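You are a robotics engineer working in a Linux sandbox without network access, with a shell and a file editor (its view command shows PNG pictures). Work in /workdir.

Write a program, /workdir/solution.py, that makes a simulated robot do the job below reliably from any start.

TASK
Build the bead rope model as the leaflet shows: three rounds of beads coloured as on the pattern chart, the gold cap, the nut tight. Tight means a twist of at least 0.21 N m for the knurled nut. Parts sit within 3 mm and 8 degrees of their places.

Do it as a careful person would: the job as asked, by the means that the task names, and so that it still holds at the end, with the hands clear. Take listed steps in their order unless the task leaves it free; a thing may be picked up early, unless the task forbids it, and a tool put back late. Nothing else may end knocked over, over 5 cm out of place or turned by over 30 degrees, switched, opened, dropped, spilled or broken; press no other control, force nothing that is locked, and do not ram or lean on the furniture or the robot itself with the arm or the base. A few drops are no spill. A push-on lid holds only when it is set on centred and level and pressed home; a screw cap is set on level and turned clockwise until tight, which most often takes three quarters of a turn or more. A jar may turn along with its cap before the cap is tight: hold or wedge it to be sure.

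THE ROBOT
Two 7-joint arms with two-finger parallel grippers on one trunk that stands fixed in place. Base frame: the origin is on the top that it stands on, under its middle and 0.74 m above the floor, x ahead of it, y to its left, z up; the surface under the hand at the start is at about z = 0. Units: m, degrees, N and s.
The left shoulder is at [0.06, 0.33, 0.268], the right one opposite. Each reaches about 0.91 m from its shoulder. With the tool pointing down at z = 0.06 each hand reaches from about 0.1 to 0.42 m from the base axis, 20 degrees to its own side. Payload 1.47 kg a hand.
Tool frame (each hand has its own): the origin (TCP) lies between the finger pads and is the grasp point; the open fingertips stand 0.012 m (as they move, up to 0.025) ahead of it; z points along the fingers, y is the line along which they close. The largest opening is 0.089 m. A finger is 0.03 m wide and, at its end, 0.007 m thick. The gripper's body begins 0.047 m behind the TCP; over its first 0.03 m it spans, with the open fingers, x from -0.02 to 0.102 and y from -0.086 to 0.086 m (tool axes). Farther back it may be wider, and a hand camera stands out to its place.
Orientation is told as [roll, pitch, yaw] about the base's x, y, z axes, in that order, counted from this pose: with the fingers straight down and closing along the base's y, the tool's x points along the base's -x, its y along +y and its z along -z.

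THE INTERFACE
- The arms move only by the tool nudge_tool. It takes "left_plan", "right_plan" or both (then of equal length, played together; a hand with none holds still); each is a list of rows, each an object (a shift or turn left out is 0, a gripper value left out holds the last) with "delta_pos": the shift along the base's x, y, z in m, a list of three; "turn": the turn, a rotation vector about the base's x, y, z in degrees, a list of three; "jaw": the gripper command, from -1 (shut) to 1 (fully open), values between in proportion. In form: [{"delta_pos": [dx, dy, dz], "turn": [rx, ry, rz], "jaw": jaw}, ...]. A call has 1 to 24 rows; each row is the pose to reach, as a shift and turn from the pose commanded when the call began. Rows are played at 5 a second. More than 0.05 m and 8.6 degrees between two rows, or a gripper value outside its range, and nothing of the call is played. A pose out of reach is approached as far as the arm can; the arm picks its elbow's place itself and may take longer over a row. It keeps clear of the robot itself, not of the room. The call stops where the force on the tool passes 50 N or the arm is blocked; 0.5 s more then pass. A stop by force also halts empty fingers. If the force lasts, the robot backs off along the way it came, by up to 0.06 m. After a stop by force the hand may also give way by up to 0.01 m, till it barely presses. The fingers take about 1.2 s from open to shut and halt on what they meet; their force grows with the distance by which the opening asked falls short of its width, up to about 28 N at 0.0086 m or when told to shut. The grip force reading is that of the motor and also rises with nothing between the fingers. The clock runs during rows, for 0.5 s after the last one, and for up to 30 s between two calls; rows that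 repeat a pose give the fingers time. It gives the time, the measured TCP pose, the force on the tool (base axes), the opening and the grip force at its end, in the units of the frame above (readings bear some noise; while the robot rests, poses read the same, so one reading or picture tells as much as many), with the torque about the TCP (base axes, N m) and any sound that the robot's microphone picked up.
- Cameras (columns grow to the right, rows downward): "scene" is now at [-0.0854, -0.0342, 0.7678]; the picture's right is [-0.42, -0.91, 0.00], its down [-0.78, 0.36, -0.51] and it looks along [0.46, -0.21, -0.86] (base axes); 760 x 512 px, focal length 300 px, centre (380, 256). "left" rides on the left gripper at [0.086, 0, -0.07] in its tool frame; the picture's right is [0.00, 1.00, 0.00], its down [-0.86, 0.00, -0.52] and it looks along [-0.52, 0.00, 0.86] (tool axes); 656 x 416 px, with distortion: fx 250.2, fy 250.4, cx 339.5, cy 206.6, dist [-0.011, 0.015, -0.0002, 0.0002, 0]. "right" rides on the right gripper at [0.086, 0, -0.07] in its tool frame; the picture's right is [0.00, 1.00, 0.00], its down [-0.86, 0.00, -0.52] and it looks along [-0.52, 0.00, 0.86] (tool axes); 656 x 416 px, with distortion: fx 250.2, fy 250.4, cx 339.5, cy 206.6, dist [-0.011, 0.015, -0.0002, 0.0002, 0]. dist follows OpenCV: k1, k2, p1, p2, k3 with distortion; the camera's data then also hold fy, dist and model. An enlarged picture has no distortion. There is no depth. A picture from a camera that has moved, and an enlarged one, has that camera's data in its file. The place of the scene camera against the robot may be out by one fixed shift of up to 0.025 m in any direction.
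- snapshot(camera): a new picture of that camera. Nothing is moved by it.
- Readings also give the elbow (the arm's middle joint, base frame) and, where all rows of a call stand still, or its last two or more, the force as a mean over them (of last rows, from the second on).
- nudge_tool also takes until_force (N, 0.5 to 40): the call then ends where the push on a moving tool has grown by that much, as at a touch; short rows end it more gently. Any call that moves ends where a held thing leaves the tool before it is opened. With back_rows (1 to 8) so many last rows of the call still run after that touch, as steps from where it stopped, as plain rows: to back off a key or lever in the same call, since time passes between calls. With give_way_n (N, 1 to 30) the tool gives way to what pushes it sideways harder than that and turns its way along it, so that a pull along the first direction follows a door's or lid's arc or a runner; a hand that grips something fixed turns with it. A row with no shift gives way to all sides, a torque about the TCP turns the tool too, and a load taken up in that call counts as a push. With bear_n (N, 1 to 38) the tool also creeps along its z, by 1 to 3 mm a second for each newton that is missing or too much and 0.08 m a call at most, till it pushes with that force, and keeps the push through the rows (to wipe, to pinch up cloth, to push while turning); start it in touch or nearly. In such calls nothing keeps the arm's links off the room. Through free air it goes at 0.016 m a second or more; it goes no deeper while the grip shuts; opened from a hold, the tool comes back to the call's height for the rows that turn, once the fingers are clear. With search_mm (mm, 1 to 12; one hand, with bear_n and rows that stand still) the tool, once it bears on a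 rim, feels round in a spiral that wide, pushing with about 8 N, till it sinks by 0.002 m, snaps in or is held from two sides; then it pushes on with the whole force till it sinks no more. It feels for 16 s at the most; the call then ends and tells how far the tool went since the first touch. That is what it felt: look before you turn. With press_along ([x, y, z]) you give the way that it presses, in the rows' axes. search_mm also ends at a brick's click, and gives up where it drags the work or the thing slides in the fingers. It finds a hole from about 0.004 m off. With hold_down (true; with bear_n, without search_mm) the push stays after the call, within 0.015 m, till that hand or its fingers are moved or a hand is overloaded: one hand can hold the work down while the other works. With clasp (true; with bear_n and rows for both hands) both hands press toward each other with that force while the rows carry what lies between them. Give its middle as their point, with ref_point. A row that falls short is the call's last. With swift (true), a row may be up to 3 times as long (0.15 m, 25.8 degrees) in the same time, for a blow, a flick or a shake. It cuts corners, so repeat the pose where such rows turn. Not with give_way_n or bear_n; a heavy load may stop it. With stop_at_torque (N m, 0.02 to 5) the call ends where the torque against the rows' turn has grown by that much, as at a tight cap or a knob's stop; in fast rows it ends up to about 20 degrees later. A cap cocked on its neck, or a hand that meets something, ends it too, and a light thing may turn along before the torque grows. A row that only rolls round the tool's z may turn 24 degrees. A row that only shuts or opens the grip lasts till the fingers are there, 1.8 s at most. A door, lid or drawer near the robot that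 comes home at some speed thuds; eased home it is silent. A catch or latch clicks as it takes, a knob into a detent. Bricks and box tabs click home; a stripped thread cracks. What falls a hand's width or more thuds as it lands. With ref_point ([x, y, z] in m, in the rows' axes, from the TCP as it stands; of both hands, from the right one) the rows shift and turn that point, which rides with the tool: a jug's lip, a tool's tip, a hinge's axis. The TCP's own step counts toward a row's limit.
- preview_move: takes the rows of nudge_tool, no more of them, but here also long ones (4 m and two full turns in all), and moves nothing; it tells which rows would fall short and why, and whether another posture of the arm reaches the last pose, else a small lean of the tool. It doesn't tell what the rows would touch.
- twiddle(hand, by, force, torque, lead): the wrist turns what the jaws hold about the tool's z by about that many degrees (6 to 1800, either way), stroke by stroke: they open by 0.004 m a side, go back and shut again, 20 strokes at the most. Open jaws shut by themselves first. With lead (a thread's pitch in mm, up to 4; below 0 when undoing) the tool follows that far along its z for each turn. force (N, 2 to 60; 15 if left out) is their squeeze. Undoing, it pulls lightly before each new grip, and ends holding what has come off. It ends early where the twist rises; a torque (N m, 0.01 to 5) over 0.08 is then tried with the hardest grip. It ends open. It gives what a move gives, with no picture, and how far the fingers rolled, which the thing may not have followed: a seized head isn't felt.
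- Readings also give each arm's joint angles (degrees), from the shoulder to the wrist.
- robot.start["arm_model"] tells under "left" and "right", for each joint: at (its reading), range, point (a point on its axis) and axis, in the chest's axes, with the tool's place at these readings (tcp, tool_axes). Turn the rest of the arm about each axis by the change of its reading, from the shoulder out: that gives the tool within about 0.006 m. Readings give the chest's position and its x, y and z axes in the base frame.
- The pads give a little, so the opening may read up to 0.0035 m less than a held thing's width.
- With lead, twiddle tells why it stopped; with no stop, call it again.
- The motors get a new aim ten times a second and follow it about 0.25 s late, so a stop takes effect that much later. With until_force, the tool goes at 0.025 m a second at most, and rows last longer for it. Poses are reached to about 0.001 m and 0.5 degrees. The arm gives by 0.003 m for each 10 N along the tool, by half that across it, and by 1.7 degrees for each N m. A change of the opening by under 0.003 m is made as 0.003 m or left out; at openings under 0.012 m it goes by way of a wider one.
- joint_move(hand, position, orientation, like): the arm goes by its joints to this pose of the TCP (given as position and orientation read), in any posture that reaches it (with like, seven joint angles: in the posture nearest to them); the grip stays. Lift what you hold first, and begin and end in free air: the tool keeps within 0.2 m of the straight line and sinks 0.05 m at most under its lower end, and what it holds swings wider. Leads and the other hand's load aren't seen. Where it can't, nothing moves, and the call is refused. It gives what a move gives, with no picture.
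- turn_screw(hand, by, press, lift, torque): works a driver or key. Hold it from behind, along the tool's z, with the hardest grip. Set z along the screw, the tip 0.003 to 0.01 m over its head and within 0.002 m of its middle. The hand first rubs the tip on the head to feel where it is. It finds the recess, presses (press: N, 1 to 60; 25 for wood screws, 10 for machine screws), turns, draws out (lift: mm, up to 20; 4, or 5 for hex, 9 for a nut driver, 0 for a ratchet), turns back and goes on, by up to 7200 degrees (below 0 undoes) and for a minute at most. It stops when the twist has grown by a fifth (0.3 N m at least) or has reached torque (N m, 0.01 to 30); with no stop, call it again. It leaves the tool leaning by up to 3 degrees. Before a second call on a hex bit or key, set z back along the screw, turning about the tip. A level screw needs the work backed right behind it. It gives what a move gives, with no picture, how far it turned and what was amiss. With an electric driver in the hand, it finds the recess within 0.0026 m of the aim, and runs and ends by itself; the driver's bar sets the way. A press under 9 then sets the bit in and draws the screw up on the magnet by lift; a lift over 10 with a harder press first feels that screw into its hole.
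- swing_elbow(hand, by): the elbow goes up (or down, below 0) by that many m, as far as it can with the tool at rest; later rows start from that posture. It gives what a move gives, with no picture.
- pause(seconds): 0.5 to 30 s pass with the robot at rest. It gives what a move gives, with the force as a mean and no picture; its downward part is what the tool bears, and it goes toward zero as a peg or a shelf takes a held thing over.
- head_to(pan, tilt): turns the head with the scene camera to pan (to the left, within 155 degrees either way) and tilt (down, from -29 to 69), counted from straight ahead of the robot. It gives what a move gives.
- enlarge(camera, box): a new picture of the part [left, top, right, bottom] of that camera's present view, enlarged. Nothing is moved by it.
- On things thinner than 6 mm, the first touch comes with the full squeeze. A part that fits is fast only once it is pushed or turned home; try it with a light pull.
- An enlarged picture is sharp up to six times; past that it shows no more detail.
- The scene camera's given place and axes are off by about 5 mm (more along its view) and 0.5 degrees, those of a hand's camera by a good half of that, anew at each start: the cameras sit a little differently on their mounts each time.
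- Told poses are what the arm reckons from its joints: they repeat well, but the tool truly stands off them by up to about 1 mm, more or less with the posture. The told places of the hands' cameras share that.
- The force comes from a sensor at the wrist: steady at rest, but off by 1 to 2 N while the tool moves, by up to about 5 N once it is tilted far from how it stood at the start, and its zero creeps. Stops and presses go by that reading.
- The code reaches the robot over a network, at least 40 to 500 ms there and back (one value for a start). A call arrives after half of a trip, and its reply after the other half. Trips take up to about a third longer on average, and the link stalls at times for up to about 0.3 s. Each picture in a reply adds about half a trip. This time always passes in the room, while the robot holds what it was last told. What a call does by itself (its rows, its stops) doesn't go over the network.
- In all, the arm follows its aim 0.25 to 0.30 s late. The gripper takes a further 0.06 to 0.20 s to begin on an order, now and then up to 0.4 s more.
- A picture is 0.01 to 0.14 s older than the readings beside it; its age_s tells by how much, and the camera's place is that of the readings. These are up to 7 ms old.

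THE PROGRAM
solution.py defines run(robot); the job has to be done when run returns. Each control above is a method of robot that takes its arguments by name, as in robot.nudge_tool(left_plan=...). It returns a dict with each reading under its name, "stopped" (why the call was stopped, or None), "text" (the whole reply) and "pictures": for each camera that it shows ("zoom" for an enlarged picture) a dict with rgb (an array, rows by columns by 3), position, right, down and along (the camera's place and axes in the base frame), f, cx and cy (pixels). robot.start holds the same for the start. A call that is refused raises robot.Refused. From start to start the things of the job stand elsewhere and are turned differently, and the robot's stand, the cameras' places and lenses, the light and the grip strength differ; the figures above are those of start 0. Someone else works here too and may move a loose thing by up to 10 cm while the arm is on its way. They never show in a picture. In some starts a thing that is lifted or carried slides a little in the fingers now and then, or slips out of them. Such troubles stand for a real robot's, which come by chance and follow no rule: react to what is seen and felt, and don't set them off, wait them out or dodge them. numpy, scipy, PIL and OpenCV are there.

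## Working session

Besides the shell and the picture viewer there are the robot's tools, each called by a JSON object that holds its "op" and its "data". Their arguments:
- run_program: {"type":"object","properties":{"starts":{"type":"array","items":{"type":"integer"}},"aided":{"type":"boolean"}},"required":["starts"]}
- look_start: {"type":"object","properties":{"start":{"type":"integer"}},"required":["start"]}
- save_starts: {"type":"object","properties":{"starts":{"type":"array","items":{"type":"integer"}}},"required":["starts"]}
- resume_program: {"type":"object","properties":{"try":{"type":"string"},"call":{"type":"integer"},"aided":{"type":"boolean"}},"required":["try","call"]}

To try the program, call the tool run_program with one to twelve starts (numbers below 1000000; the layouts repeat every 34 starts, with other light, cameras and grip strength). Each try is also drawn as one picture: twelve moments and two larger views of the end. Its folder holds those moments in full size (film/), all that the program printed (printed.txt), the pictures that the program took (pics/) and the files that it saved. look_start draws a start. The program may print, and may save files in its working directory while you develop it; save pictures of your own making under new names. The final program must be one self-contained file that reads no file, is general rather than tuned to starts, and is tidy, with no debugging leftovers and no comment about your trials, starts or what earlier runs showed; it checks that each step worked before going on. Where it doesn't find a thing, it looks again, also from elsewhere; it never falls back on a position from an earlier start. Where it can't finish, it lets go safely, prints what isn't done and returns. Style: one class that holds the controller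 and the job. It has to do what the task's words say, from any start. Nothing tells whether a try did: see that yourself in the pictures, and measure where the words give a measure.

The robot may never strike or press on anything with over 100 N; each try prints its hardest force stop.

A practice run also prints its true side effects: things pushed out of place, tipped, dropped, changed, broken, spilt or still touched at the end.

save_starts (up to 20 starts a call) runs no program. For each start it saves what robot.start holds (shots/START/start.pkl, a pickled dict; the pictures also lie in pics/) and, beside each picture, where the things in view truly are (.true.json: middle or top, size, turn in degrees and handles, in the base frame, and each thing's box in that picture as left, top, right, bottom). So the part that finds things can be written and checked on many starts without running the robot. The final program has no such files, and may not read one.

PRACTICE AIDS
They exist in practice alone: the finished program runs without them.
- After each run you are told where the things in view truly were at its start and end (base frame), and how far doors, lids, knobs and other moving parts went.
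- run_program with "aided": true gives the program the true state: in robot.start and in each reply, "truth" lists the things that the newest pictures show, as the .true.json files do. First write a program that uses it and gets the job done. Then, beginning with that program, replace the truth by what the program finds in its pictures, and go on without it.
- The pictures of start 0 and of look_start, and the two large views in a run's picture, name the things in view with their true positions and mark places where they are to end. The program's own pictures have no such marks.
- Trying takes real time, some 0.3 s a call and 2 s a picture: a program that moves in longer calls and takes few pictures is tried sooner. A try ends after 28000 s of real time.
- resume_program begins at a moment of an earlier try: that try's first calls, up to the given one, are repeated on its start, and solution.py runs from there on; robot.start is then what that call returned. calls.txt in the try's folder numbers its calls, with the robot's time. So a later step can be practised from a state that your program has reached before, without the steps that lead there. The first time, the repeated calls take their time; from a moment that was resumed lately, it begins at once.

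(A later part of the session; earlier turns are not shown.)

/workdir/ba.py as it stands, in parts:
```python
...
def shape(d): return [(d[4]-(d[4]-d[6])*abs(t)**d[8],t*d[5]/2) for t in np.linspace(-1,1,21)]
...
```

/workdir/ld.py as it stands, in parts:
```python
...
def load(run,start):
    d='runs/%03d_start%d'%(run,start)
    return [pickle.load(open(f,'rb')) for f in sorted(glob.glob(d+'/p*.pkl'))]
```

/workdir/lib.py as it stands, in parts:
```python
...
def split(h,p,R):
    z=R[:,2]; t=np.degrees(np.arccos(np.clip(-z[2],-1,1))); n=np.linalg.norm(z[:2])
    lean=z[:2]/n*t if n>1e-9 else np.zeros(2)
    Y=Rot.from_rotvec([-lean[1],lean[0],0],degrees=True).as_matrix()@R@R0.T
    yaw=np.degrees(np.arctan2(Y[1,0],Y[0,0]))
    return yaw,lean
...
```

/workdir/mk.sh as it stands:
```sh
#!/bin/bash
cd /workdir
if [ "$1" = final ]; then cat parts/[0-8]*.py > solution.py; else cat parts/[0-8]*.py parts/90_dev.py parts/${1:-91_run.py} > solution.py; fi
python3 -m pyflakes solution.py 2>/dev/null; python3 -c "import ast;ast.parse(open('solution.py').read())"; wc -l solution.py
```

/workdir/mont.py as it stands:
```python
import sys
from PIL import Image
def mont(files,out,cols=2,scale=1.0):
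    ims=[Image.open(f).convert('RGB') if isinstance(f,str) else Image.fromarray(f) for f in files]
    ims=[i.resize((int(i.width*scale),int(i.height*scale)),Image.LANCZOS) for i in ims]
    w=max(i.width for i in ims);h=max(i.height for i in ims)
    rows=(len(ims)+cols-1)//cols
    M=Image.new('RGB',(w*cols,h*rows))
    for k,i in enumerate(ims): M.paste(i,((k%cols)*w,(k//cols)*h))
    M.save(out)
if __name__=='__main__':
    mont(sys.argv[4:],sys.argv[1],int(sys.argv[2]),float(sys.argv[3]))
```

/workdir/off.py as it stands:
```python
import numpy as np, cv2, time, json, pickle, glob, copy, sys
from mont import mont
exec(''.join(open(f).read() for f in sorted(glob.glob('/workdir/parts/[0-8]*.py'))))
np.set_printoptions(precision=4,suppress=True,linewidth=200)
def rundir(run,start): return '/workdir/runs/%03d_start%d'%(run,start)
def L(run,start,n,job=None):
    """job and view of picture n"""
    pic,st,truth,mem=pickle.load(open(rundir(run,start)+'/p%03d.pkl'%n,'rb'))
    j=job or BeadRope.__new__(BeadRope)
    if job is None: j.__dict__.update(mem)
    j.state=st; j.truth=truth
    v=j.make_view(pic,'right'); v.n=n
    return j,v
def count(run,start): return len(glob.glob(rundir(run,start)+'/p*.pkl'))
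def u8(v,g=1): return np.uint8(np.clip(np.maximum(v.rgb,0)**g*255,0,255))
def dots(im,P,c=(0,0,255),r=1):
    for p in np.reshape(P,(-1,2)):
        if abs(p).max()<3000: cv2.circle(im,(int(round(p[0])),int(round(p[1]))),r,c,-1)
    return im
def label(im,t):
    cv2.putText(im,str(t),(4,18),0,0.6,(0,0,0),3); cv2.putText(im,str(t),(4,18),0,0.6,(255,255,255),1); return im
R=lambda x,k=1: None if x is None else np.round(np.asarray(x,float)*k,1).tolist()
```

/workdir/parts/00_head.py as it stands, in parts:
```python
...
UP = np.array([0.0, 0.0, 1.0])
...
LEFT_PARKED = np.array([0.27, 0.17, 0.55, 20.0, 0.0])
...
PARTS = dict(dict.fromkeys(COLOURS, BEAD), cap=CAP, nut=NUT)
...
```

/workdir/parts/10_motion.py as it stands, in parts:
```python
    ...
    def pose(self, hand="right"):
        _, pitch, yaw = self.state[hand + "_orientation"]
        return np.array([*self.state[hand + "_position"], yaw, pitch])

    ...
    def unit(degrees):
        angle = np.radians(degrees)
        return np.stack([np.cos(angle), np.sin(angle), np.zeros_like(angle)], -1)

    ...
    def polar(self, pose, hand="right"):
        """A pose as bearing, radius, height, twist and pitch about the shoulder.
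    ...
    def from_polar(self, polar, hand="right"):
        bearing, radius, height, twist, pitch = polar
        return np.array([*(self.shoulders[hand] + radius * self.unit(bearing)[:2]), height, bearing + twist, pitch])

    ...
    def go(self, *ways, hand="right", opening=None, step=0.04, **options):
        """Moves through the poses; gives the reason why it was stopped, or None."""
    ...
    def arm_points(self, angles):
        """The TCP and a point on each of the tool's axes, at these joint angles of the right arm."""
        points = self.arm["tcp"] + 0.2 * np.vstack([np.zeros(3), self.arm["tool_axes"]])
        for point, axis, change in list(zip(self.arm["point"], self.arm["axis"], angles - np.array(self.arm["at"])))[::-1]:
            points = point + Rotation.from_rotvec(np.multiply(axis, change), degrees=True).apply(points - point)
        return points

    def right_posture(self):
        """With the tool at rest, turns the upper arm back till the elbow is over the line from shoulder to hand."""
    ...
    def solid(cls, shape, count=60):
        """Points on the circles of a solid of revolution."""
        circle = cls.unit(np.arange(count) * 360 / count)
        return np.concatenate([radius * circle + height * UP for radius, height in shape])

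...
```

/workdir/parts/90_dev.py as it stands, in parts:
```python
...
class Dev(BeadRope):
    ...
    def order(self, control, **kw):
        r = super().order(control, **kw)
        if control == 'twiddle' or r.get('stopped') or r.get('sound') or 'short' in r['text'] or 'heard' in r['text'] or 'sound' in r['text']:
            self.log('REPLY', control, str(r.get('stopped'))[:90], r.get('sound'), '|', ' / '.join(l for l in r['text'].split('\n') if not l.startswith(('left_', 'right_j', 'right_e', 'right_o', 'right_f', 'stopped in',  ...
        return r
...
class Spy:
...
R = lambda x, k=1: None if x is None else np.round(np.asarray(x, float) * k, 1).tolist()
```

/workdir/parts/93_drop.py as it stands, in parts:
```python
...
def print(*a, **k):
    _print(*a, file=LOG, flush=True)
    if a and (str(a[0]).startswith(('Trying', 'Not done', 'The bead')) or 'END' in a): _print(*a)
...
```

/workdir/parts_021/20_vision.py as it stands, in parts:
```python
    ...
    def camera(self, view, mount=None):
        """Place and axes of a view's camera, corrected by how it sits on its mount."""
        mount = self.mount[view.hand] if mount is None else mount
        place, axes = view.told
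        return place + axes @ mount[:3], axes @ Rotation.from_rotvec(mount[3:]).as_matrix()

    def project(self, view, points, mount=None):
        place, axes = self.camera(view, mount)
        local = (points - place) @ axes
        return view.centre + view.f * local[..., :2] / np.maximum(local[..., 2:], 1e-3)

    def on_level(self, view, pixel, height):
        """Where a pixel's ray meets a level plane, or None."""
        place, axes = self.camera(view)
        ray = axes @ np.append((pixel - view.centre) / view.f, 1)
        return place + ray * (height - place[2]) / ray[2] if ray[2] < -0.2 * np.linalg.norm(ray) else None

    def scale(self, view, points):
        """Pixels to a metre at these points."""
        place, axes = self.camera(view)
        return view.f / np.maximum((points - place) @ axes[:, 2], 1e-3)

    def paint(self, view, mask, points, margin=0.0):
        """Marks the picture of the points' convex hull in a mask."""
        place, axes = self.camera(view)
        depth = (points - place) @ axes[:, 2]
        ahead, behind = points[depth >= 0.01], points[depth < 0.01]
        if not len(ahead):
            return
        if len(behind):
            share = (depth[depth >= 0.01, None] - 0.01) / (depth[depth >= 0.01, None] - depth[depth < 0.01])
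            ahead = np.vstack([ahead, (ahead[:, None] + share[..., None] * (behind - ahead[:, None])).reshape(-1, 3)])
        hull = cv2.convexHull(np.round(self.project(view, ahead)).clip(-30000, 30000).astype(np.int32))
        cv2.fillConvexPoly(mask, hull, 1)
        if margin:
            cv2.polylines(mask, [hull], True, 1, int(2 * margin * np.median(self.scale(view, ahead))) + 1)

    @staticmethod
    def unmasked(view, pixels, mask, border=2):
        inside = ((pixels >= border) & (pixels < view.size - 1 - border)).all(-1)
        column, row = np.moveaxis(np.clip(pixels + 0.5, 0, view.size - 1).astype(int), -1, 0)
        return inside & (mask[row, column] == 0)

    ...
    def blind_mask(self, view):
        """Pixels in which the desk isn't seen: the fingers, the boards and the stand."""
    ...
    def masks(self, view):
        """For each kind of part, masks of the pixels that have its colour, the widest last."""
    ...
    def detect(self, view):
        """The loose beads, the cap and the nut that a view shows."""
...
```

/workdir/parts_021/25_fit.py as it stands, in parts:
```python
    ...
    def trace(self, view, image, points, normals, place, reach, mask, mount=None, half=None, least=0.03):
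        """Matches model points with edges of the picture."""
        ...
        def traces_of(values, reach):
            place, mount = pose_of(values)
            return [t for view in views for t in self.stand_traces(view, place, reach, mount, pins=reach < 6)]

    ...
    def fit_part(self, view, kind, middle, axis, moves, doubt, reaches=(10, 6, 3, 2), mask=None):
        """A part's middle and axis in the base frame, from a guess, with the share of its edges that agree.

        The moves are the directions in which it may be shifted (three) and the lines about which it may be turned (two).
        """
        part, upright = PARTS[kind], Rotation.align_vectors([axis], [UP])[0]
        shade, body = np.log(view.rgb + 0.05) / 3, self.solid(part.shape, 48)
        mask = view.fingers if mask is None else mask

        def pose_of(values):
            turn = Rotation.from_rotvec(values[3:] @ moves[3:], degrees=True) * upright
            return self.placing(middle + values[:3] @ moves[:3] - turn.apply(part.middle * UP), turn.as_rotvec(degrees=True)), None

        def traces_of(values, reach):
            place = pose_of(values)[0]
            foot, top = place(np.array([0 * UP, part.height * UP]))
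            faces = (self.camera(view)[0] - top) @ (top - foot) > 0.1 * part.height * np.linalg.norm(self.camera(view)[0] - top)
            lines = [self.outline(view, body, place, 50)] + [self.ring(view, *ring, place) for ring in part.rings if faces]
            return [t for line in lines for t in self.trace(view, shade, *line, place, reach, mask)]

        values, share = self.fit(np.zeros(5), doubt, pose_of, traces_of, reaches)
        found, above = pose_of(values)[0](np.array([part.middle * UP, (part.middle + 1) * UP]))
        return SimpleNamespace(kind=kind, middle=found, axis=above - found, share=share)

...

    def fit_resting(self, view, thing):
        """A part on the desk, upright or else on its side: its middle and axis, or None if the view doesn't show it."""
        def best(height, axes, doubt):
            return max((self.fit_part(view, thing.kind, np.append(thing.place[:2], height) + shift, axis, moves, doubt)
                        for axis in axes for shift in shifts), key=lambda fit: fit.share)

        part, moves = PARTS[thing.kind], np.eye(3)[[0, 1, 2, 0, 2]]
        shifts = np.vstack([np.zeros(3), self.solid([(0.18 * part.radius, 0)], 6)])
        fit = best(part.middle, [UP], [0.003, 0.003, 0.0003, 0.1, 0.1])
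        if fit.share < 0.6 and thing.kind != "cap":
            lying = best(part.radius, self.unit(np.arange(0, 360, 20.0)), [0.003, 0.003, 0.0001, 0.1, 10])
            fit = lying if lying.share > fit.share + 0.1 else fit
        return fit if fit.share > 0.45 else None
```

View /workdir/v/a.png

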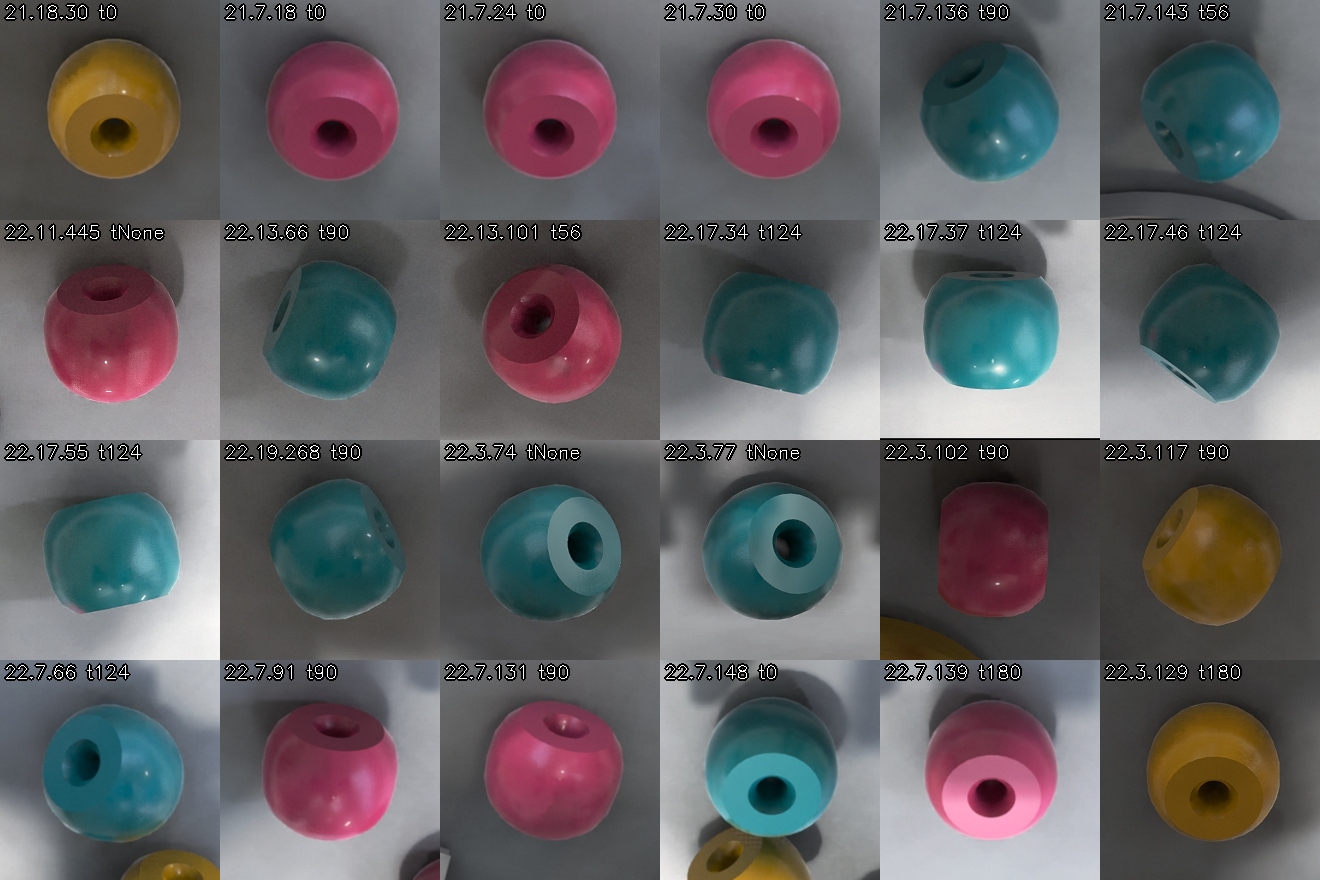

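```bash
cd /workdir; cat > t26.py <<'E'
from off import *
run,start,n0,n1=map(int,sys.argv[1:5]); P=np.array([float(sys.argv[5]),float(sys.argv[6]),0.013]); kind=sys.argv[7]
ims=[]
for n in range(n0,n1+1):
    j,v=L(run,start,n); c=j.project(v,P)
    if not j.unmasked(v,c,v.fingers*0): continue
    r=0.06*j.scale(v,P); M=np.array([[110/r,0,110-c[0]*110/r],[0,110/r,110-c[1]*110/r]])
    im=cv2.warpAffine(u8(v,0.9),M,(220,220),flags=cv2.INTER_CUBIC)
    for mask,col in ((j.blind_mask(v),(255,0,0)),(np.uint8(j.masks(v)[kind][-1]),(0,255,0))):
        m=cv2.warpAffine(mask,M,(220,220),flags=cv2.INTER_NEAREST)
        cv2.drawContours(im,cv2.findContours(m,cv2.RETR_LIST,cv2.CHAIN_APPROX_NONE)[0],-1,col,1)
    d=[s for s in j.detect(v) if np.linalg.norm(s.place-P)<0.03]
    ims.append(label(im,'%d %s'%(n,[s.kind for s in d])))
ims=ims[:18]
mont(ims,sys.argv[8],6,1)
E
rm -f v/a.png v/b.png; python3 t26.py 22 17 71 93 0.554 -0.116 yellow v/a.png;  grep -n "TEST DROP\|look_round" runs/022_start19/log.txt | head -12; grep -n "TEST DROP\|look_round" runs/022_start11/log.txt | head -12
```

```text
6:  61.6 c43 p15 look_round (20, [402.8, -61.4, -49.3])
23:Trying again: TEST DROP teal 1
25: 213.9 c150 p43 look_round (18, [402.3, -61.4, -49.1])
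44: 359.6 c257 p73 look_round (17, [403.0, -61.5, -49.3])
56: 487.1 c344 p97 look_round (16, [402.9, -61.3, -49.3])
61:Trying again: TEST DROP yellow 3
63: 599.0 c421 p119 look_round (15, [402.9, -61.3, -49.3])
83: 745.5 c527 p149 look_round (14, [402.6, -61.6, -49.2])
95: 867.5 c614 p173 look_round (13, [403.0, -61.6, -49.3])
106: 980.1 c699 p201 look_round (13, [402.6, -61.3, -49.3])
126:1128.0 c806 p231 look_round (12, [402.8, -61.0, -49.3])
138:Trying again: TEST DROP teal 6
6:  48.4 c42 p15 look_round (20, [481.2, -251.8, -14.9])
23:Trying again: TEST DROP teal 1
26: 169.7 c143 p43 look_round (18, [481.2, -251.5, -15.0])
45: 282.4 c247 p73 look_round (17, [480.8, -251.9, -14.9])
58: 377.1 c331 p97 look_round (16, [481.6, -252.0, -14.9])
63:Trying again: TEST DROP yellow 3
65: 466.3 c406 p119 look_round (16, [481.6, -252.0, -14.9])
77: 570.3 c493 p143 look_round (15, [480.9, -251.3, -15.0])
89: 677.2 c582 p167 look_round (14, [481.2, -252.3, -14.9])
109: 798.4 c688 p197 look_round (13, [481.4, -251.7, -15.0])
131: 921.1 c794 p227 look_round (12, [481.1, -251.4, -15.0])
143:1027.0 c886 p251 look_round (11, [481.0, -252.0, -14.9])
```

View /workdir/v/a.png

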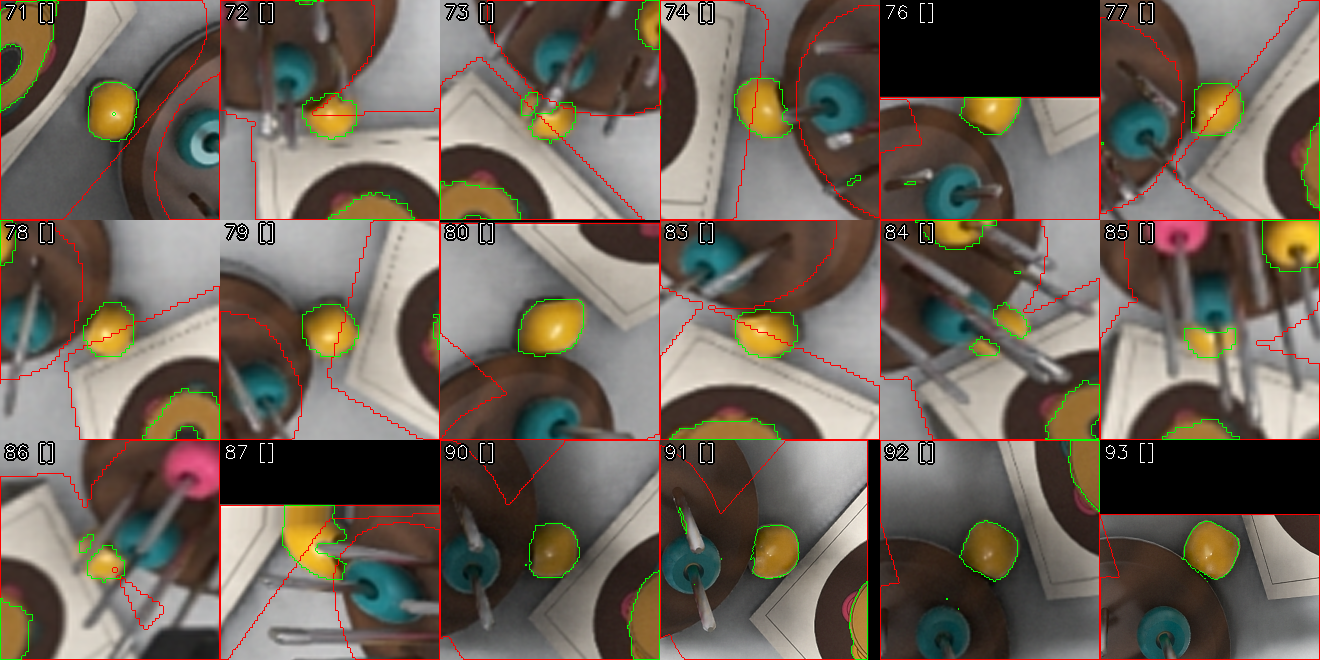

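```bash
cd /workdir; python3 - <<'E'
p='parts/20_vision.py'; s=open(p).read()
def rep(a,b):
    global s
    assert s.count(a)==1,(a,s.count(a)); s=s.replace(a,b)
rep('''        """Marks the picture of the points' convex hull in a mask."""
        place, axes = self.camera(view)
''','''        """Marks the picture of the points' convex hull, grown by the margin, in a mask."""
        place, axes = self.camera(view)
        points = (points[:, None] + margin * np.vstack([axes.T[:2], -axes.T[:2]])).reshape(-1, 3)
''')
rep('''        if margin:
            cv2.polylines(mask, [hull], True, 1, int(2 * margin * np.median(self.scale(view, ahead))) + 1)
''','''        cv2.polylines(mask, [hull], True, 1, 2)
''')
open(p,'w').write(s)
E
python3 t26.py 22 17 71 93 0.554 -0.116 yellow v/c.png; python3 t26.py 22 19 95 125 0.381 0.091 teal v/a.png; python3 t26.py 22 19 95 125 0.439 0.044 yellow v/b.png; python3 - <<'E'
import cv2,numpy as np
I=[cv2.imread('/workdir/v/%s.png'%x)[:440] for x in 'cab']
cv2.imwrite('/workdir/v/a.png',np.vstack([np.pad(i,((0,0),(0,1320-i.shape[1]),(0,0))) for i in I]))
E
```

```text
(no output)
```

View /workdir/v/a.png

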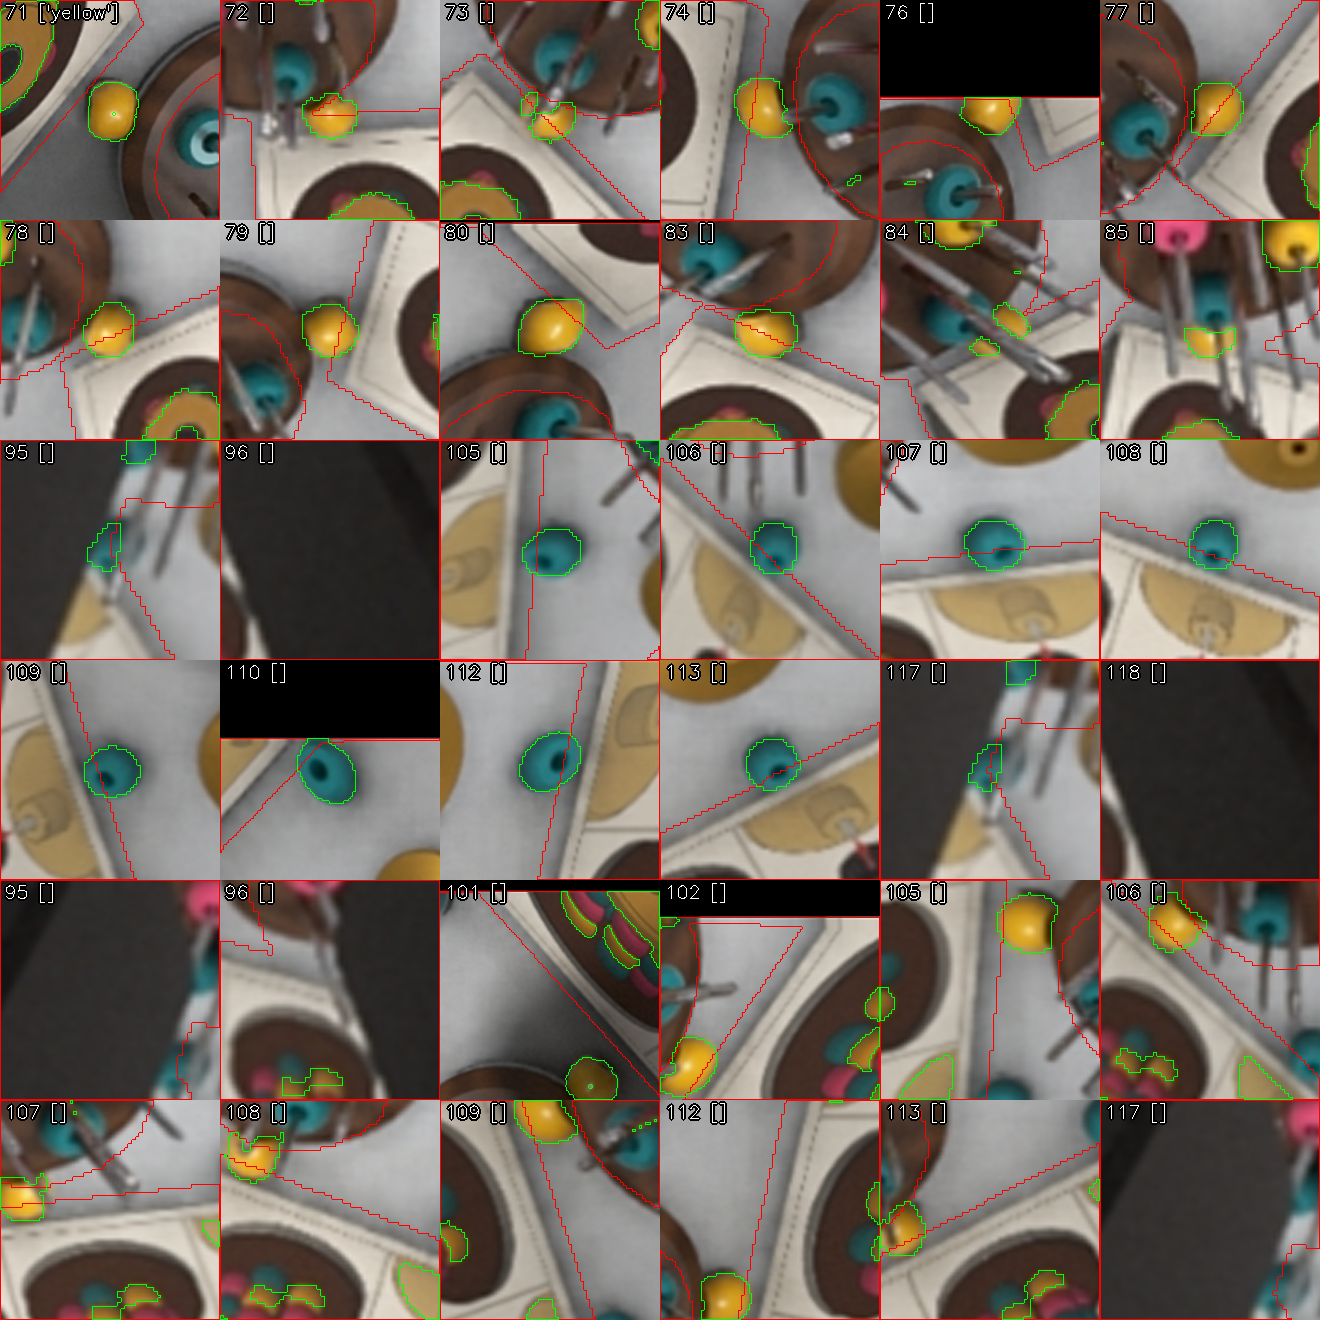

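```bash
cd /workdir; cat > parts/94_exp.py <<'E'
def run(robot):
    spy = Spy(robot); j = spy.job = Dev(spy)
    j.go(LEFT_PARKED, hand='left')
    def flip(tag):
        a = np.array(j.state['right_joint angles'], float); b = a.copy(); t = j.state['time_s']
        b[4:] = a[4] - 180 * np.sign(a[4]), -a[5], a[6] - 180 * np.sign(a[6])
        path = np.array([j.arm_points(x)[0] for x in np.linspace(a, b, 21)])
        try:
            r = j.order('joint_move', hand='right', position=j.state['right_position'], orientation=j.state['right_orientation'], like=b.tolist())
            print(tag, R(a), '->', j.state['right_joint angles'], round(j.state['time_s'] - t, 1), 'lin', R(np.linalg.norm(path - path[0], axis=1).max(), 1e3), r['text'].split('\n')[-1][:200])
        except robot.Refused as e:
            print(tag, R(a), 'REFUSED', 'lin', R(np.linalg.norm(path - path[0], axis=1).max(), 1e3), str(e)[:300])
    for r, z, tw in ((0.27, 0.2, 100), (0.27, 0.3, 100), (0.35, 0.36, 250), (0.46, 0.36, 250), (0.27, 0.22, 178), (0.27, 0.22, 20)):
        j.go(j.from_polar([0, r, max(z, j.pose()[2]), j.polar(j.pose())[3], 0]), j.from_polar([0, r, z, tw, 0]))
        j.right_posture()
        flip((r, z, tw))
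        if abs(j.state['right_joint angles'][4]) > 90: flip('   back')
E
./mk.sh 94_exp.py
```

```text
1575 solution.py
```

{"op": "run_program", "data": {"starts": [0], "aided": true}}

```text
start 0: the program ran to its end; ended at 88 s after 23 calls; force stops 0; side effects: none; picture: runs/023_start0/film.png
truly, at the start (base frame, m): pin stand middle [0.485, -0.253, 0.068], turned 133.0 degrees; pink model bead middle [0.567, -0.359, 0.011], turned 110.0 degrees; yellow model bead middle [0.594, -0.566, 0.011], turned -127.0 degrees; teal model bead middle [0.651, -0.453, 0.011], turned 54.0 degrees; pink model bead middle [0.403, -0.163, 0.011], turned 133.0 degrees; yellow model bead middle [0.206, -0.226, 0.011], turned 107.0 degrees; teal model bead middle [0.816, -0.461, 0.011], turned -133.0 degrees; teal model bead middle [0.592, -0.204, 0.011], turned -47.0 degrees; pink model bead middle [0.538, -0.506, 0.011], turned 1.0 degrees; yellow model bead middle [0.155, -0.257, 0.011], turned -147.0 degrees; teal model bead middle [0.363, -0.439, 0.011], turned -64.0 degrees; pink model bead middle [0.27, -0.355, 0.011], turned -63.0 degrees; yellow model bead middle [0.386, -0.548, 0.011], turned 101.0 degrees; yellow model bead middle [0.7, -0.295, 0.011], turned 128.0 degrees; teal model bead middle [0.287, -0.248, 0.011], turned 174.0 degrees; pink model bead middle [0.65, -0.386, 0.011], turned -137.0 degrees
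truly, at the end (base frame, m): pin stand middle [0.485, -0.253, 0.068], turned 133.0 degrees; pink model bead middle [0.567, -0.359, 0.011], turned 110.0 degrees; yellow model bead middle [0.594, -0.566, 0.011], turned -127.0 degrees; teal model bead middle [0.651, -0.453, 0.011], turned 54.0 degrees; pink model bead middle [0.403, -0.163, 0.011], turned 133.0 degrees; yellow model bead middle [0.206, -0.226, 0.011], turned 107.0 degrees; teal model bead middle [0.816, -0.461, 0.011], turned -133.0 degrees; teal model bead middle [0.592, -0.204, 0.011], turned -47.0 degrees; pink model bead middle [0.538, -0.506, 0.011], turned 1.0 degrees; yellow model bead middle [0.155, -0.257, 0.011], turned -147.0 degrees; teal model bead middle [0.363, -0.439, 0.011], turned -64.0 degrees; pink model bead middle [0.27, -0.355, 0.011], turned -63.0 degrees; yellow model bead middle [0.386, -0.548, 0.011], turned 101.0 degrees; yellow model bead middle [0.7, -0.295, 0.011], turned 128.0 degrees; teal model bead middle [0.287, -0.248, 0.011], turned 174.0 degrees; pink model bead middle [0.65, -0.386, 0.011], turned -137.0 degrees
(0.27, 0.2, 100) [-1.1, -39.9, 1.0, 155.7, 0.7, 64.4, 79.5] -> [-28.4, -7.9, 25.5, 129.7, -175.9, -57.8, -105.3] 4.9 lin 217.7 head pan, tilt: [-24.6, 59.3]
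   back [-28.4, -7.9, 25.5, 129.7, -175.9, -57.8, -105.3] -> [-3.1, -39.7, 2.8, 155.7, 1.9, 64.3, 78.2] 5.1 lin 321.5 head pan, tilt: [-24.6, 59.3]
(0.27, 0.3, 100) [-3.7, -42.3, 2.5, 140.6, 1.9, 81.4, 77.9] -> [-24.1, -12.3, 19.6, 117.2, -175.5, -74.3, -105.9] 5.6 lin 281.5 head pan, tilt: [-24.6, 59.3]
   back [-24.1, -12.3, 19.6, 117.2, -175.5, -74.3, -105.9] -> [1.9, -42.3, -1.7, 140.6, -0.7, 81.4, 81.0] 5.3 lin 374.5 head pan, tilt: [-24.6, 59.3]
(0.35, 0.36, 250) [-0.5, -24.6, 0.3, 119.2, 0.1, 85.3, -70.1] -> [38.0, 6.8, -42.9, 89.2, -175.3, -85.7, 105.2] 7.6 lin 295.5 head pan, tilt: [-24.6, 59.3]
   back [38.0, 6.8, -42.9, 89.2, -175.3, -85.7, 105.2] -> [15.8, -25.3, -11.9, 119.2, -5.3, 85.4, -64.6] 5.6 lin 407.1 head pan, tilt: [-24.6, 59.3]
(0.46, 0.36, 250) [15.8, -3.2, -15.2, 98.6, -0.8, 84.7, -69.2] -> [15.8, -3.2, -15.2, 98.6, -0.8, 84.7, -69.2] 1.0 lin 293.2 head pan, tilt: [-24.6, 59.3]
(0.27, 0.22, 178) [-4.5, -40.8, 3.7, 152.9, 2.9, 68.0, -0.7] -> [-36.9, -10.1, 32.4, 127.6, -173.6, -61.2, 174.0] 5.8 lin 231.4 head pan, tilt: [-24.6, 59.3]
   back [-36.9, -10.1, 32.4, 127.6, -173.6, -61.2, 174.0] -> [-7.1, -41.3, 6.3, 153.2, 4.5, 67.9, -2.0] 5.7 lin 332.9 head pan, tilt: [-24.6, 59.3]
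(0.27, 0.22, 20) [0.3, -41.2, -0.1, 153.2, -0.2, 67.6, 160.1] -> [32.1, -9.8, -28.1, 127.6, 174.6, -61.0, -13.2] 5.7 lin 229.8 head pan, tilt: [-24.6, 59.3]
   back [32.1, -9.8, -28.1, 127.6, 174.6, -61.0, -13.2] -> [0.2, -41.1, 0.0, 153.1, -0.1, 67.6, 160.1] 4.9 lin 332.1 head pan, tilt: [-24.6, 59.3]
```

```bash
cd /workdir; cat runs/023_start0/log.txt | cut -c1-500
```

```text
cat: runs/023_start0/log.txt: No such file or directory
```

```bash
cd /workdir; python3 - <<'E'
p='parts/25_fit.py'; s=open(p).read()
def rep(a,b):
    global s
    assert s.count(a)==1,(a,s.count(a)); s=s.replace(a,b)
rep(s[s.index('    def fit_resting'):],'''    def fit_resting(self, view, thing):
        """A part on the desk, upright or else fallen over: its middle and axis, or None if the view doesn't show it."""
        def fallen(tilt, heading):
            axis = Rotation.from_euler("yz", [tilt, heading], degrees=True).apply(UP)
            moves = np.vstack([np.eye(3), UP, self.unit(heading + 90)])
            return self.fit_part(view, thing.kind, middle, axis, moves, [0.003, 0.003, 0.0002, 10, 5], (16, 10, 6, 3, 2))

        part, moves = PARTS[thing.kind], np.eye(3)[[0, 1, 2, 0, 1]]
        middles = np.append(thing.place[:2], part.middle) + np.vstack([np.zeros(3), self.solid([(0.18 * part.radius, 0)], 6)])
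        fit = max((self.fit_part(view, thing.kind, middle, UP, moves, [0.003, 0.003, 0.0003, 0.1, 0.1]) for middle in middles),
                  key=lambda other: other.share)
        if fit.share < 0.7 and thing.kind != "cap":
            middle = self.on_level(view, self.project(view, fit.middle), part.radius - 0.001)
            others = [fallen(tilt, heading) for tilt in (56, 90) for heading in np.arange(0, 360, 20.0)]
            fit = max([fit, *others], key=lambda other: other.support + 5 * (other is fit))
        return fit if fit.share > 0.45 else None
''')
rep('''        return SimpleNamespace(kind=kind, middle=found, axis=above - found, share=share)''',
'''        count = sum(len(trace.points) for trace in traces_of(values, 2))
        return SimpleNamespace(kind=kind, middle=found, axis=above - found, share=share, support=(share - 0.3) * count)''')
open(p,'w').write(s)
E
cat > t27.py <<'E'
from off import *
out=pickle.load(open('t24.pkl','rb'))
t0=time.time(); stat=[]
for o in out[int(sys.argv[1])::2]:
    j,v=L(*o[:3])
    th=min(j.things,key=lambda t:np.linalg.norm(t.place[:2]-j.pose()[:2]))
    fits=[]; f0=j.fit_part
    def spy(*a,**k):
        r=f0(*a,**k); fits.append(r); return r
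    j.fit_part=spy; t=time.time()
    f=j.fit_resting(v,th); t=time.time()-t
    up=max(fits[:7],key=lambda f:f.share); ly=max(fits[7:],key=lambda f:f.support) if fits[7:] else None
    tr=o[4]; tilt=tr and min(tr['tilt'],180-tr['tilt'])
    if f is None or f.axis[2]<0.95 or tilt or ly and ly.support>up.support-8:
        print(o[:4],'true',tilt,tr and (tr['yaw']%180),'up %.2f %.0f'%(up.share,up.support),ly and 'ly %.2f %.0f tilt %.0f head %.0f'%(ly.share,ly.support,np.degrees(np.arccos(ly.axis[2])),np.degrees(np.arctan2(ly.axis[1],ly.axis[0]))%360),'->', f and ('UP' if f is up else 'LY'), f and tr and R(f.middle-tr['centre'],1e3),'%.1fs'%t)
    else: stat.append(up.share)
print(np.percentile(stat,[0,5,25,50,75]))
E
python3 t27.py 0 > /tmp/a.txt & python3 t27.py 1 > /tmp/b.txt; wait; cat /tmp/a.txt /tmp/b.txt | sort
```

```text
(21, 12, 143, 'nut') true None None up 0.66 18 ly 0.66 18 tilt 53 head 283 -> UP None 0.5s
(21, 15, 30, 'yellow') true 0 53.0 up 0.64 44 ly 0.62 41 tilt 61 head 117 -> UP [0.5, 0.1, 0.4] 0.8s
(21, 15, 90, 'yellow') true 0 15.0 up 0.62 42 ly 0.65 45 tilt 55 head 57 -> UP [-0.4, 0.3, 0.1] 0.8s
(21, 18, 150, 'nut') true None None up 0.66 18 ly 0.62 16 tilt 53 head 347 -> UP None 0.5s
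(21, 7, 136, 'teal') true 90 116.0 up 0.38 10 ly 0.82 67 tilt 90 head 26 -> LY [-1.1, -0.5, 0.4] 0.8s
(21, 7, 139, 'teal') true 90 116.0 up 0.27 -4 ly 0.84 70 tilt 90 head 26 -> LY [-0.7, -1.0, 0.5] 0.8s
(21, 7, 143, 'teal') true 56 29.0 up 0.34 5 ly 0.76 60 tilt 56 head 107 -> LY [-1.0, -0.2, -0.5] 0.8s
(22, 11, 445, 'pink') true None None up 0.53 30 ly 0.60 39 tilt 73 head 43 -> LY None 0.9s
(22, 11, 466, 'pink') true None None up 0.47 22 ly 0.85 71 tilt 90 head 47 -> LY None 0.8s
(22, 11, 487, 'pink') true None None up 0.48 23 ly 0.91 79 tilt 90 head 47 -> LY None 0.8s
(22, 11, 508, 'pink') true None None up 0.48 24 ly 0.53 30 tilt 91 head 140 -> LY None 0.8s
(22, 11, 529, 'pink') true None None up 0.48 23 ly 0.52 29 tilt 94 head 320 -> LY None 0.8s
(22, 11, 550, 'pink') true None None up 0.49 25 ly 0.86 73 tilt 90 head 227 -> LY None 0.8s
(22, 11, 571, 'pink') true None None up 0.52 28 ly 0.90 78 tilt 90 head 47 -> LY None 0.8s
(22, 11, 592, 'pink') true None None up 0.46 21 ly 0.85 71 tilt 90 head 227 -> LY None 0.8s
(22, 11, 613, 'pink') true None None up 0.57 35 ly 0.90 78 tilt 90 head 47 -> LY None 0.8s
(22, 11, 634, 'pink') true None None up 0.47 22 ly 0.81 66 tilt 90 head 227 -> LY None 0.8s
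(22, 11, 655, 'pink') true None None up 0.48 23 ly 0.85 71 tilt 90 head 47 -> LY None 0.8s
(22, 13, 101, 'pink') true 56 87.0 up 0.54 31 ly 0.84 70 tilt 57 head 10 -> LY [-1.3, 0.5, -0.2] 0.8s
(22, 13, 66, 'teal') true 90 146.0 up 0.55 32 ly 0.88 75 tilt 90 head 56 -> LY [-0.4, 0.1, 0.4] 0.8s
(22, 13, 69, 'teal') true 90 146.0 up 0.53 30 ly 0.82 68 tilt 90 head 56 -> LY [0.2, -0.5, 0.7] 0.8s
(22, 17, 34, 'teal') true 56 116.0 up 0.40 13 ly 0.86 28 tilt 57 head 194 -> LY [-1.3, -0.1, -0.5] 0.8s
(22, 17, 37, 'teal') true 56 116.0 up 0.36 8 ly 0.84 27 tilt 58 head 193 -> LY [-1.2, 0.2, -0.4] 0.7s
(22, 17, 46, 'teal') true 56 116.0 up 0.46 21 ly 0.46 21 tilt 64 head 82 -> UP [-0.6, 1.5, -3.1] 0.8s
(22, 17, 55, 'teal') true 56 116.0 up 0.38 10 ly 0.86 28 tilt 57 head 193 -> LY [-1.1, 0.5, -0.5] 0.8s
(22, 19, 268, 'teal') true 90 117.0 up 0.42 16 ly 0.78 63 tilt 90 head 208 -> LY [-0.6, 1.9, 0.6] 0.8s
(22, 19, 295, 'teal') true 90 117.0 up 0.42 15 ly 0.83 69 tilt 90 head 208 -> LY [-0.3, 1.8, 0.6] 0.8s
(22, 19, 322, 'teal') true 90 117.0 up 0.40 13 ly 0.66 18 tilt 86 head 25 -> None None 0.8s
(22, 19, 479, 'teal') true 90 117.0 up 0.45 19 ly 0.86 73 tilt 90 head 28 -> LY [-0.9, -0.3, 0.4] 0.8s
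(22, 19, 506, 'teal') true 90 117.0 up 0.42 15 ly 0.85 71 tilt 90 head 28 -> LY [-1.5, -0.5, 0.5] 0.8s
(22, 19, 533, 'teal') true 90 117.0 up 0.35 7 ly 0.88 29 tilt 90 head 208 -> LY [-0.4, -0.1, 0.6] 0.8s
(22, 19, 560, 'teal') true 90 117.0 up 0.48 23 ly 0.79 64 tilt 90 head 208 -> LY [0.3, 0.2, 0.5] 0.8s
(22, 19, 587, 'teal') true 90 117.0 up 0.40 13 ly 0.82 68 tilt 90 head 28 -> LY [-2.3, 0.8, 0.6] 0.8s
(22, 19, 614, 'teal') true 90 117.0 up 0.52 29 ly 0.82 67 tilt 90 head 27 -> LY [-2.1, 1.3, 0.5] 0.8s
(22, 3, 102, 'pink') true 90 136.0 up 0.36 8 ly 0.74 22 tilt 87 head 45 -> LY [0.2, 0.8, 0.5] 0.8s
(22, 3, 117, 'yellow') true 90 54.0 up 0.43 17 ly 0.86 73 tilt 90 head 324 -> LY [-0.1, 0.3, 0.6] 0.7s
(22, 3, 126, 'yellow') true 90 54.0 up 0.37 9 ly 0.85 72 tilt 90 head 144 -> LY [0.7, -0.8, 0.7] 0.7s
(22, 3, 74, 'teal') true None None up 0.42 16 ly 0.87 74 tilt 55 head 204 -> LY None 0.8s
(22, 3, 77, 'teal') true None None up 0.37 9 ly 0.75 59 tilt 56 head 205 -> LY None 0.7s
(22, 7, 131, 'pink') true 90 138.0 up 0.22 -10 ly 0.62 41 tilt 89 head 227 -> LY [0.4, 0.6, 0.5] 0.7s
(22, 7, 134, 'pink') true 90 138.0 up 0.26 -5 ly 0.63 43 tilt 89 head 227 -> LY [0.5, 0.4, 0.6] 0.7s
(22, 7, 145, 'teal') true 56 57.0 up 0.33 4 ly 0.75 59 tilt 56 head 340 -> LY [-0.6, 1.4, -0.4] 0.7s
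(22, 7, 66, 'teal') true 56 57.0 up 0.35 7 ly 0.70 52 tilt 56 head 340 -> LY [-0.7, 1.3, -0.5] 0.7s
(22, 7, 91, 'pink') true 90 99.0 up 0.28 -3 ly 0.78 62 tilt 89 head 8 -> LY [-0.3, -0.2, 0.4] 0.8s
(22, 7, 94, 'pink') true 90 99.0 up 0.22 -10 ly 0.70 52 tilt 89 head 8 -> LY [-0.6, -0.4, 0.5] 0.8s
[0.5385 0.6231 0.6923 0.7769 0.8262]
[0.5923 0.6308 0.7    0.7692 0.8231]
```

```bash
cd /workdir; python3 - <<'E'
p='parts/25_fit.py'; s=open(p).read()
def rep(a,b):
    global s
    assert s.count(a)==1,(a,s.count(a)); s=s.replace(a,b)
rep('''        count = sum(len(trace.points) for trace in traces_of(values, 2))
        return SimpleNamespace(kind=kind, middle=found, axis=above - found, share=share, support=(share - 0.3) * count)''',
'''        support = sum(np.minimum(trace.strength / 0.2, 1).sum() - 0.2 * len(trace.points) for trace in traces_of(values, 1.5))
        return SimpleNamespace(kind=kind, middle=found, axis=above - found, share=share, support=support)''')
open(p,'w').write(s)
E
python3 t27.py 0 > /tmp/a.txt & python3 t27.py 1 > /tmp/b.txt; wait; cat /tmp/a.txt /tmp/b.txt | sort | cut -c1-125
```

```text
(21, 12, 143, 'nut') true None None up 0.66 23 ly 0.66 16 tilt 53 head 283 -> UP None 0.5s
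(21, 18, 138, 'pink') true 0 50.0 up 0.66 24 ly 0.70 17 tilt 98 head 78 -> UP [0.3, -0.1, 0.4] 0.9s
(21, 18, 150, 'nut') true None None up 0.66 13 ly 0.54 15 tilt 96 head 177 -> UP None 0.5s
(21, 7, 136, 'teal') true 90 116.0 up 0.38 -5 ly 0.79 50 tilt 90 head 27 -> LY [-1.1, -0.5, 0.4] 0.8s
(21, 7, 139, 'teal') true 90 116.0 up 0.27 -12 ly 0.84 50 tilt 90 head 26 -> LY [-0.7, -1.0, 0.5] 0.8s
(21, 7, 143, 'teal') true 56 29.0 up 0.34 -7 ly 0.76 31 tilt 56 head 107 -> LY [-1.0, -0.2, -0.5] 0.8s
(21, 7, 18, 'pink') true 0 108.0 up 0.55 16 ly 0.70 14 tilt 100 head 112 -> UP [0.1, 1.0, 0.1] 0.9s
(21, 7, 24, 'pink') true 0 81.0 up 0.59 19 ly 0.36 12 tilt 83 head 316 -> UP [-0.3, 0.2, 0.2] 0.8s
(21, 7, 30, 'pink') true 0 108.0 up 0.58 17 ly 0.64 15 tilt 97 head 93 -> UP [0.7, 1.0, 0.3] 0.9s
(21, 7, 33, 'pink') true 0 81.0 up 0.62 20 ly 0.62 17 tilt 94 head 106 -> UP [-0.1, 0.6, 0.3] 0.9s
(22, 11, 445, 'pink') true None None up 0.53 1 ly 0.58 30 tilt 95 head 43 -> LY None 0.8s
(22, 11, 466, 'pink') true None None up 0.47 9 ly 0.85 70 tilt 90 head 47 -> LY None 0.8s
(22, 11, 487, 'pink') true None None up 0.48 11 ly 0.91 79 tilt 90 head 47 -> LY None 0.8s
(22, 11, 508, 'pink') true None None up 0.48 6 ly 0.66 26 tilt 92 head 45 -> LY None 0.8s
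(22, 11, 529, 'pink') true None None up 0.48 13 ly 0.82 34 tilt 89 head 228 -> LY None 0.8s
(22, 11, 550, 'pink') true None None up 0.49 2 ly 0.86 72 tilt 90 head 227 -> LY None 0.8s
(22, 11, 571, 'pink') true None None up 0.52 10 ly 0.90 62 tilt 90 head 47 -> LY None 0.8s
(22, 11, 592, 'pink') true None None up 0.46 0 ly 0.85 68 tilt 90 head 227 -> LY None 0.8s
(22, 11, 613, 'pink') true None None up 0.57 12 ly 0.90 75 tilt 90 head 47 -> LY None 0.8s
(22, 11, 634, 'pink') true None None up 0.47 13 ly 0.81 66 tilt 90 head 227 -> LY None 0.8s
(22, 11, 655, 'pink') true None None up 0.48 3 ly 0.85 63 tilt 90 head 47 -> LY None 0.8s
(22, 13, 101, 'pink') true 56 87.0 up 0.54 16 ly 0.84 65 tilt 57 head 10 -> LY [-1.3, 0.5, -0.2] 0.8s
(22, 13, 66, 'teal') true 90 146.0 up 0.55 4 ly 0.88 73 tilt 90 head 56 -> LY [-0.4, 0.1, 0.4] 0.8s
(22, 13, 69, 'teal') true 90 146.0 up 0.53 11 ly 0.82 65 tilt 90 head 56 -> LY [0.2, -0.5, 0.7] 0.8s
(22, 17, 34, 'teal') true 56 116.0 up 0.40 -2 ly 0.86 22 tilt 57 head 194 -> LY [-1.3, -0.1, -0.5] 0.8s
(22, 17, 37, 'teal') true 56 116.0 up 0.36 -4 ly 0.84 26 tilt 58 head 193 -> LY [-1.2, 0.2, -0.4] 0.8s
(22, 17, 46, 'teal') true 56 116.0 up 0.46 -7 ly 0.60 22 tilt 60 head 195 -> LY [-0.3, -0.1, -0.6] 0.8s
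(22, 17, 55, 'teal') true 56 116.0 up 0.38 -2 ly 0.86 24 tilt 57 head 193 -> LY [-1.1, 0.5, -0.5] 0.8s
(22, 19, 268, 'teal') true 90 117.0 up 0.42 12 ly 0.78 53 tilt 90 head 208 -> LY [-0.6, 1.9, 0.6] 0.8s
(22, 19, 295, 'teal') true 90 117.0 up 0.42 7 ly 0.83 60 tilt 90 head 208 -> LY [-0.3, 1.8, 0.6] 0.8s
(22, 19, 322, 'teal') true 90 117.0 up 0.40 6 ly 0.62 17 tilt 94 head 205 -> LY [-0.8, 2.1, 0.5] 0.8s
(22, 19, 479, 'teal') true 90 117.0 up 0.45 6 ly 0.86 57 tilt 90 head 28 -> LY [-0.9, -0.3, 0.4] 0.8s
(22, 19, 506, 'teal') true 90 117.0 up 0.42 0 ly 0.85 68 tilt 90 head 28 -> LY [-1.5, -0.5, 0.5] 0.8s
(22, 19, 533, 'teal') true 90 117.0 up 0.35 3 ly 0.78 25 tilt 90 head 28 -> LY [-0.4, -0.2, 0.5] 0.8s
(22, 19, 560, 'teal') true 90 117.0 up 0.48 6 ly 0.70 57 tilt 90 head 208 -> LY [0.3, 0.1, 0.5] 0.8s
(22, 19, 587, 'teal') true 90 117.0 up 0.40 -1 ly 0.82 67 tilt 90 head 28 -> LY [-2.3, 0.8, 0.6] 0.8s
(22, 19, 614, 'teal') true 90 117.0 up 0.52 5 ly 0.82 46 tilt 90 head 27 -> LY [-2.1, 1.3, 0.5] 0.8s
(22, 3, 102, 'pink') true 90 136.0 up 0.36 1 ly 0.74 26 tilt 87 head 45 -> LY [0.2, 0.8, 0.5] 0.8s
(22, 3, 117, 'yellow') true 90 54.0 up 0.43 2 ly 0.86 76 tilt 90 head 324 -> LY [-0.1, 0.3, 0.6] 0.8s
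(22, 3, 126, 'yellow') true 90 54.0 up 0.37 5 ly 0.82 66 tilt 90 head 144 -> LY [0.8, -0.8, 0.6] 0.7s
(22, 3, 74, 'teal') true None None up 0.42 12 ly 0.87 80 tilt 55 head 204 -> LY None 0.8s
(22, 3, 77, 'teal') true None None up 0.37 -11 ly 0.75 63 tilt 56 head 205 -> LY None 0.7s
(22, 7, 131, 'pink') true 90 138.0 up 0.22 -11 ly 0.62 26 tilt 89 head 227 -> LY [0.4, 0.6, 0.5] 0.8s
(22, 7, 134, 'pink') true 90 138.0 up 0.26 -10 ly 0.63 38 tilt 89 head 227 -> LY [0.5, 0.4, 0.6] 0.8s
(22, 7, 145, 'teal') true 56 57.0 up 0.33 -3 ly 0.75 31 tilt 56 head 340 -> LY [-0.6, 1.4, -0.4] 0.8s
(22, 7, 18, 'pink') true 0 108.0 up 0.54 18 ly 0.58 12 tilt 97 head 115 -> UP [0.4, 0.9, 0.2] 0.8s
(22, 7, 66, 'teal') true 56 57.0 up 0.35 -6 ly 0.70 41 tilt 56 head 340 -> LY [-0.7, 1.3, -0.5] 0.8s
(22, 7, 91, 'pink') true 90 99.0 up 0.28 -6 ly 0.78 44 tilt 89 head 8 -> LY [-0.3, -0.2, 0.4] 0.8s
(22, 7, 94, 'pink') true 90 99.0 up 0.22 -12 ly 0.68 44 tilt 89 head 8 -> LY [-0.5, -0.4, 0.5] 0.7s
[0.5923 0.6308 0.7    0.7692 0.8231]
[0.5923 0.6335 0.6981 0.7769 0.8298]
```

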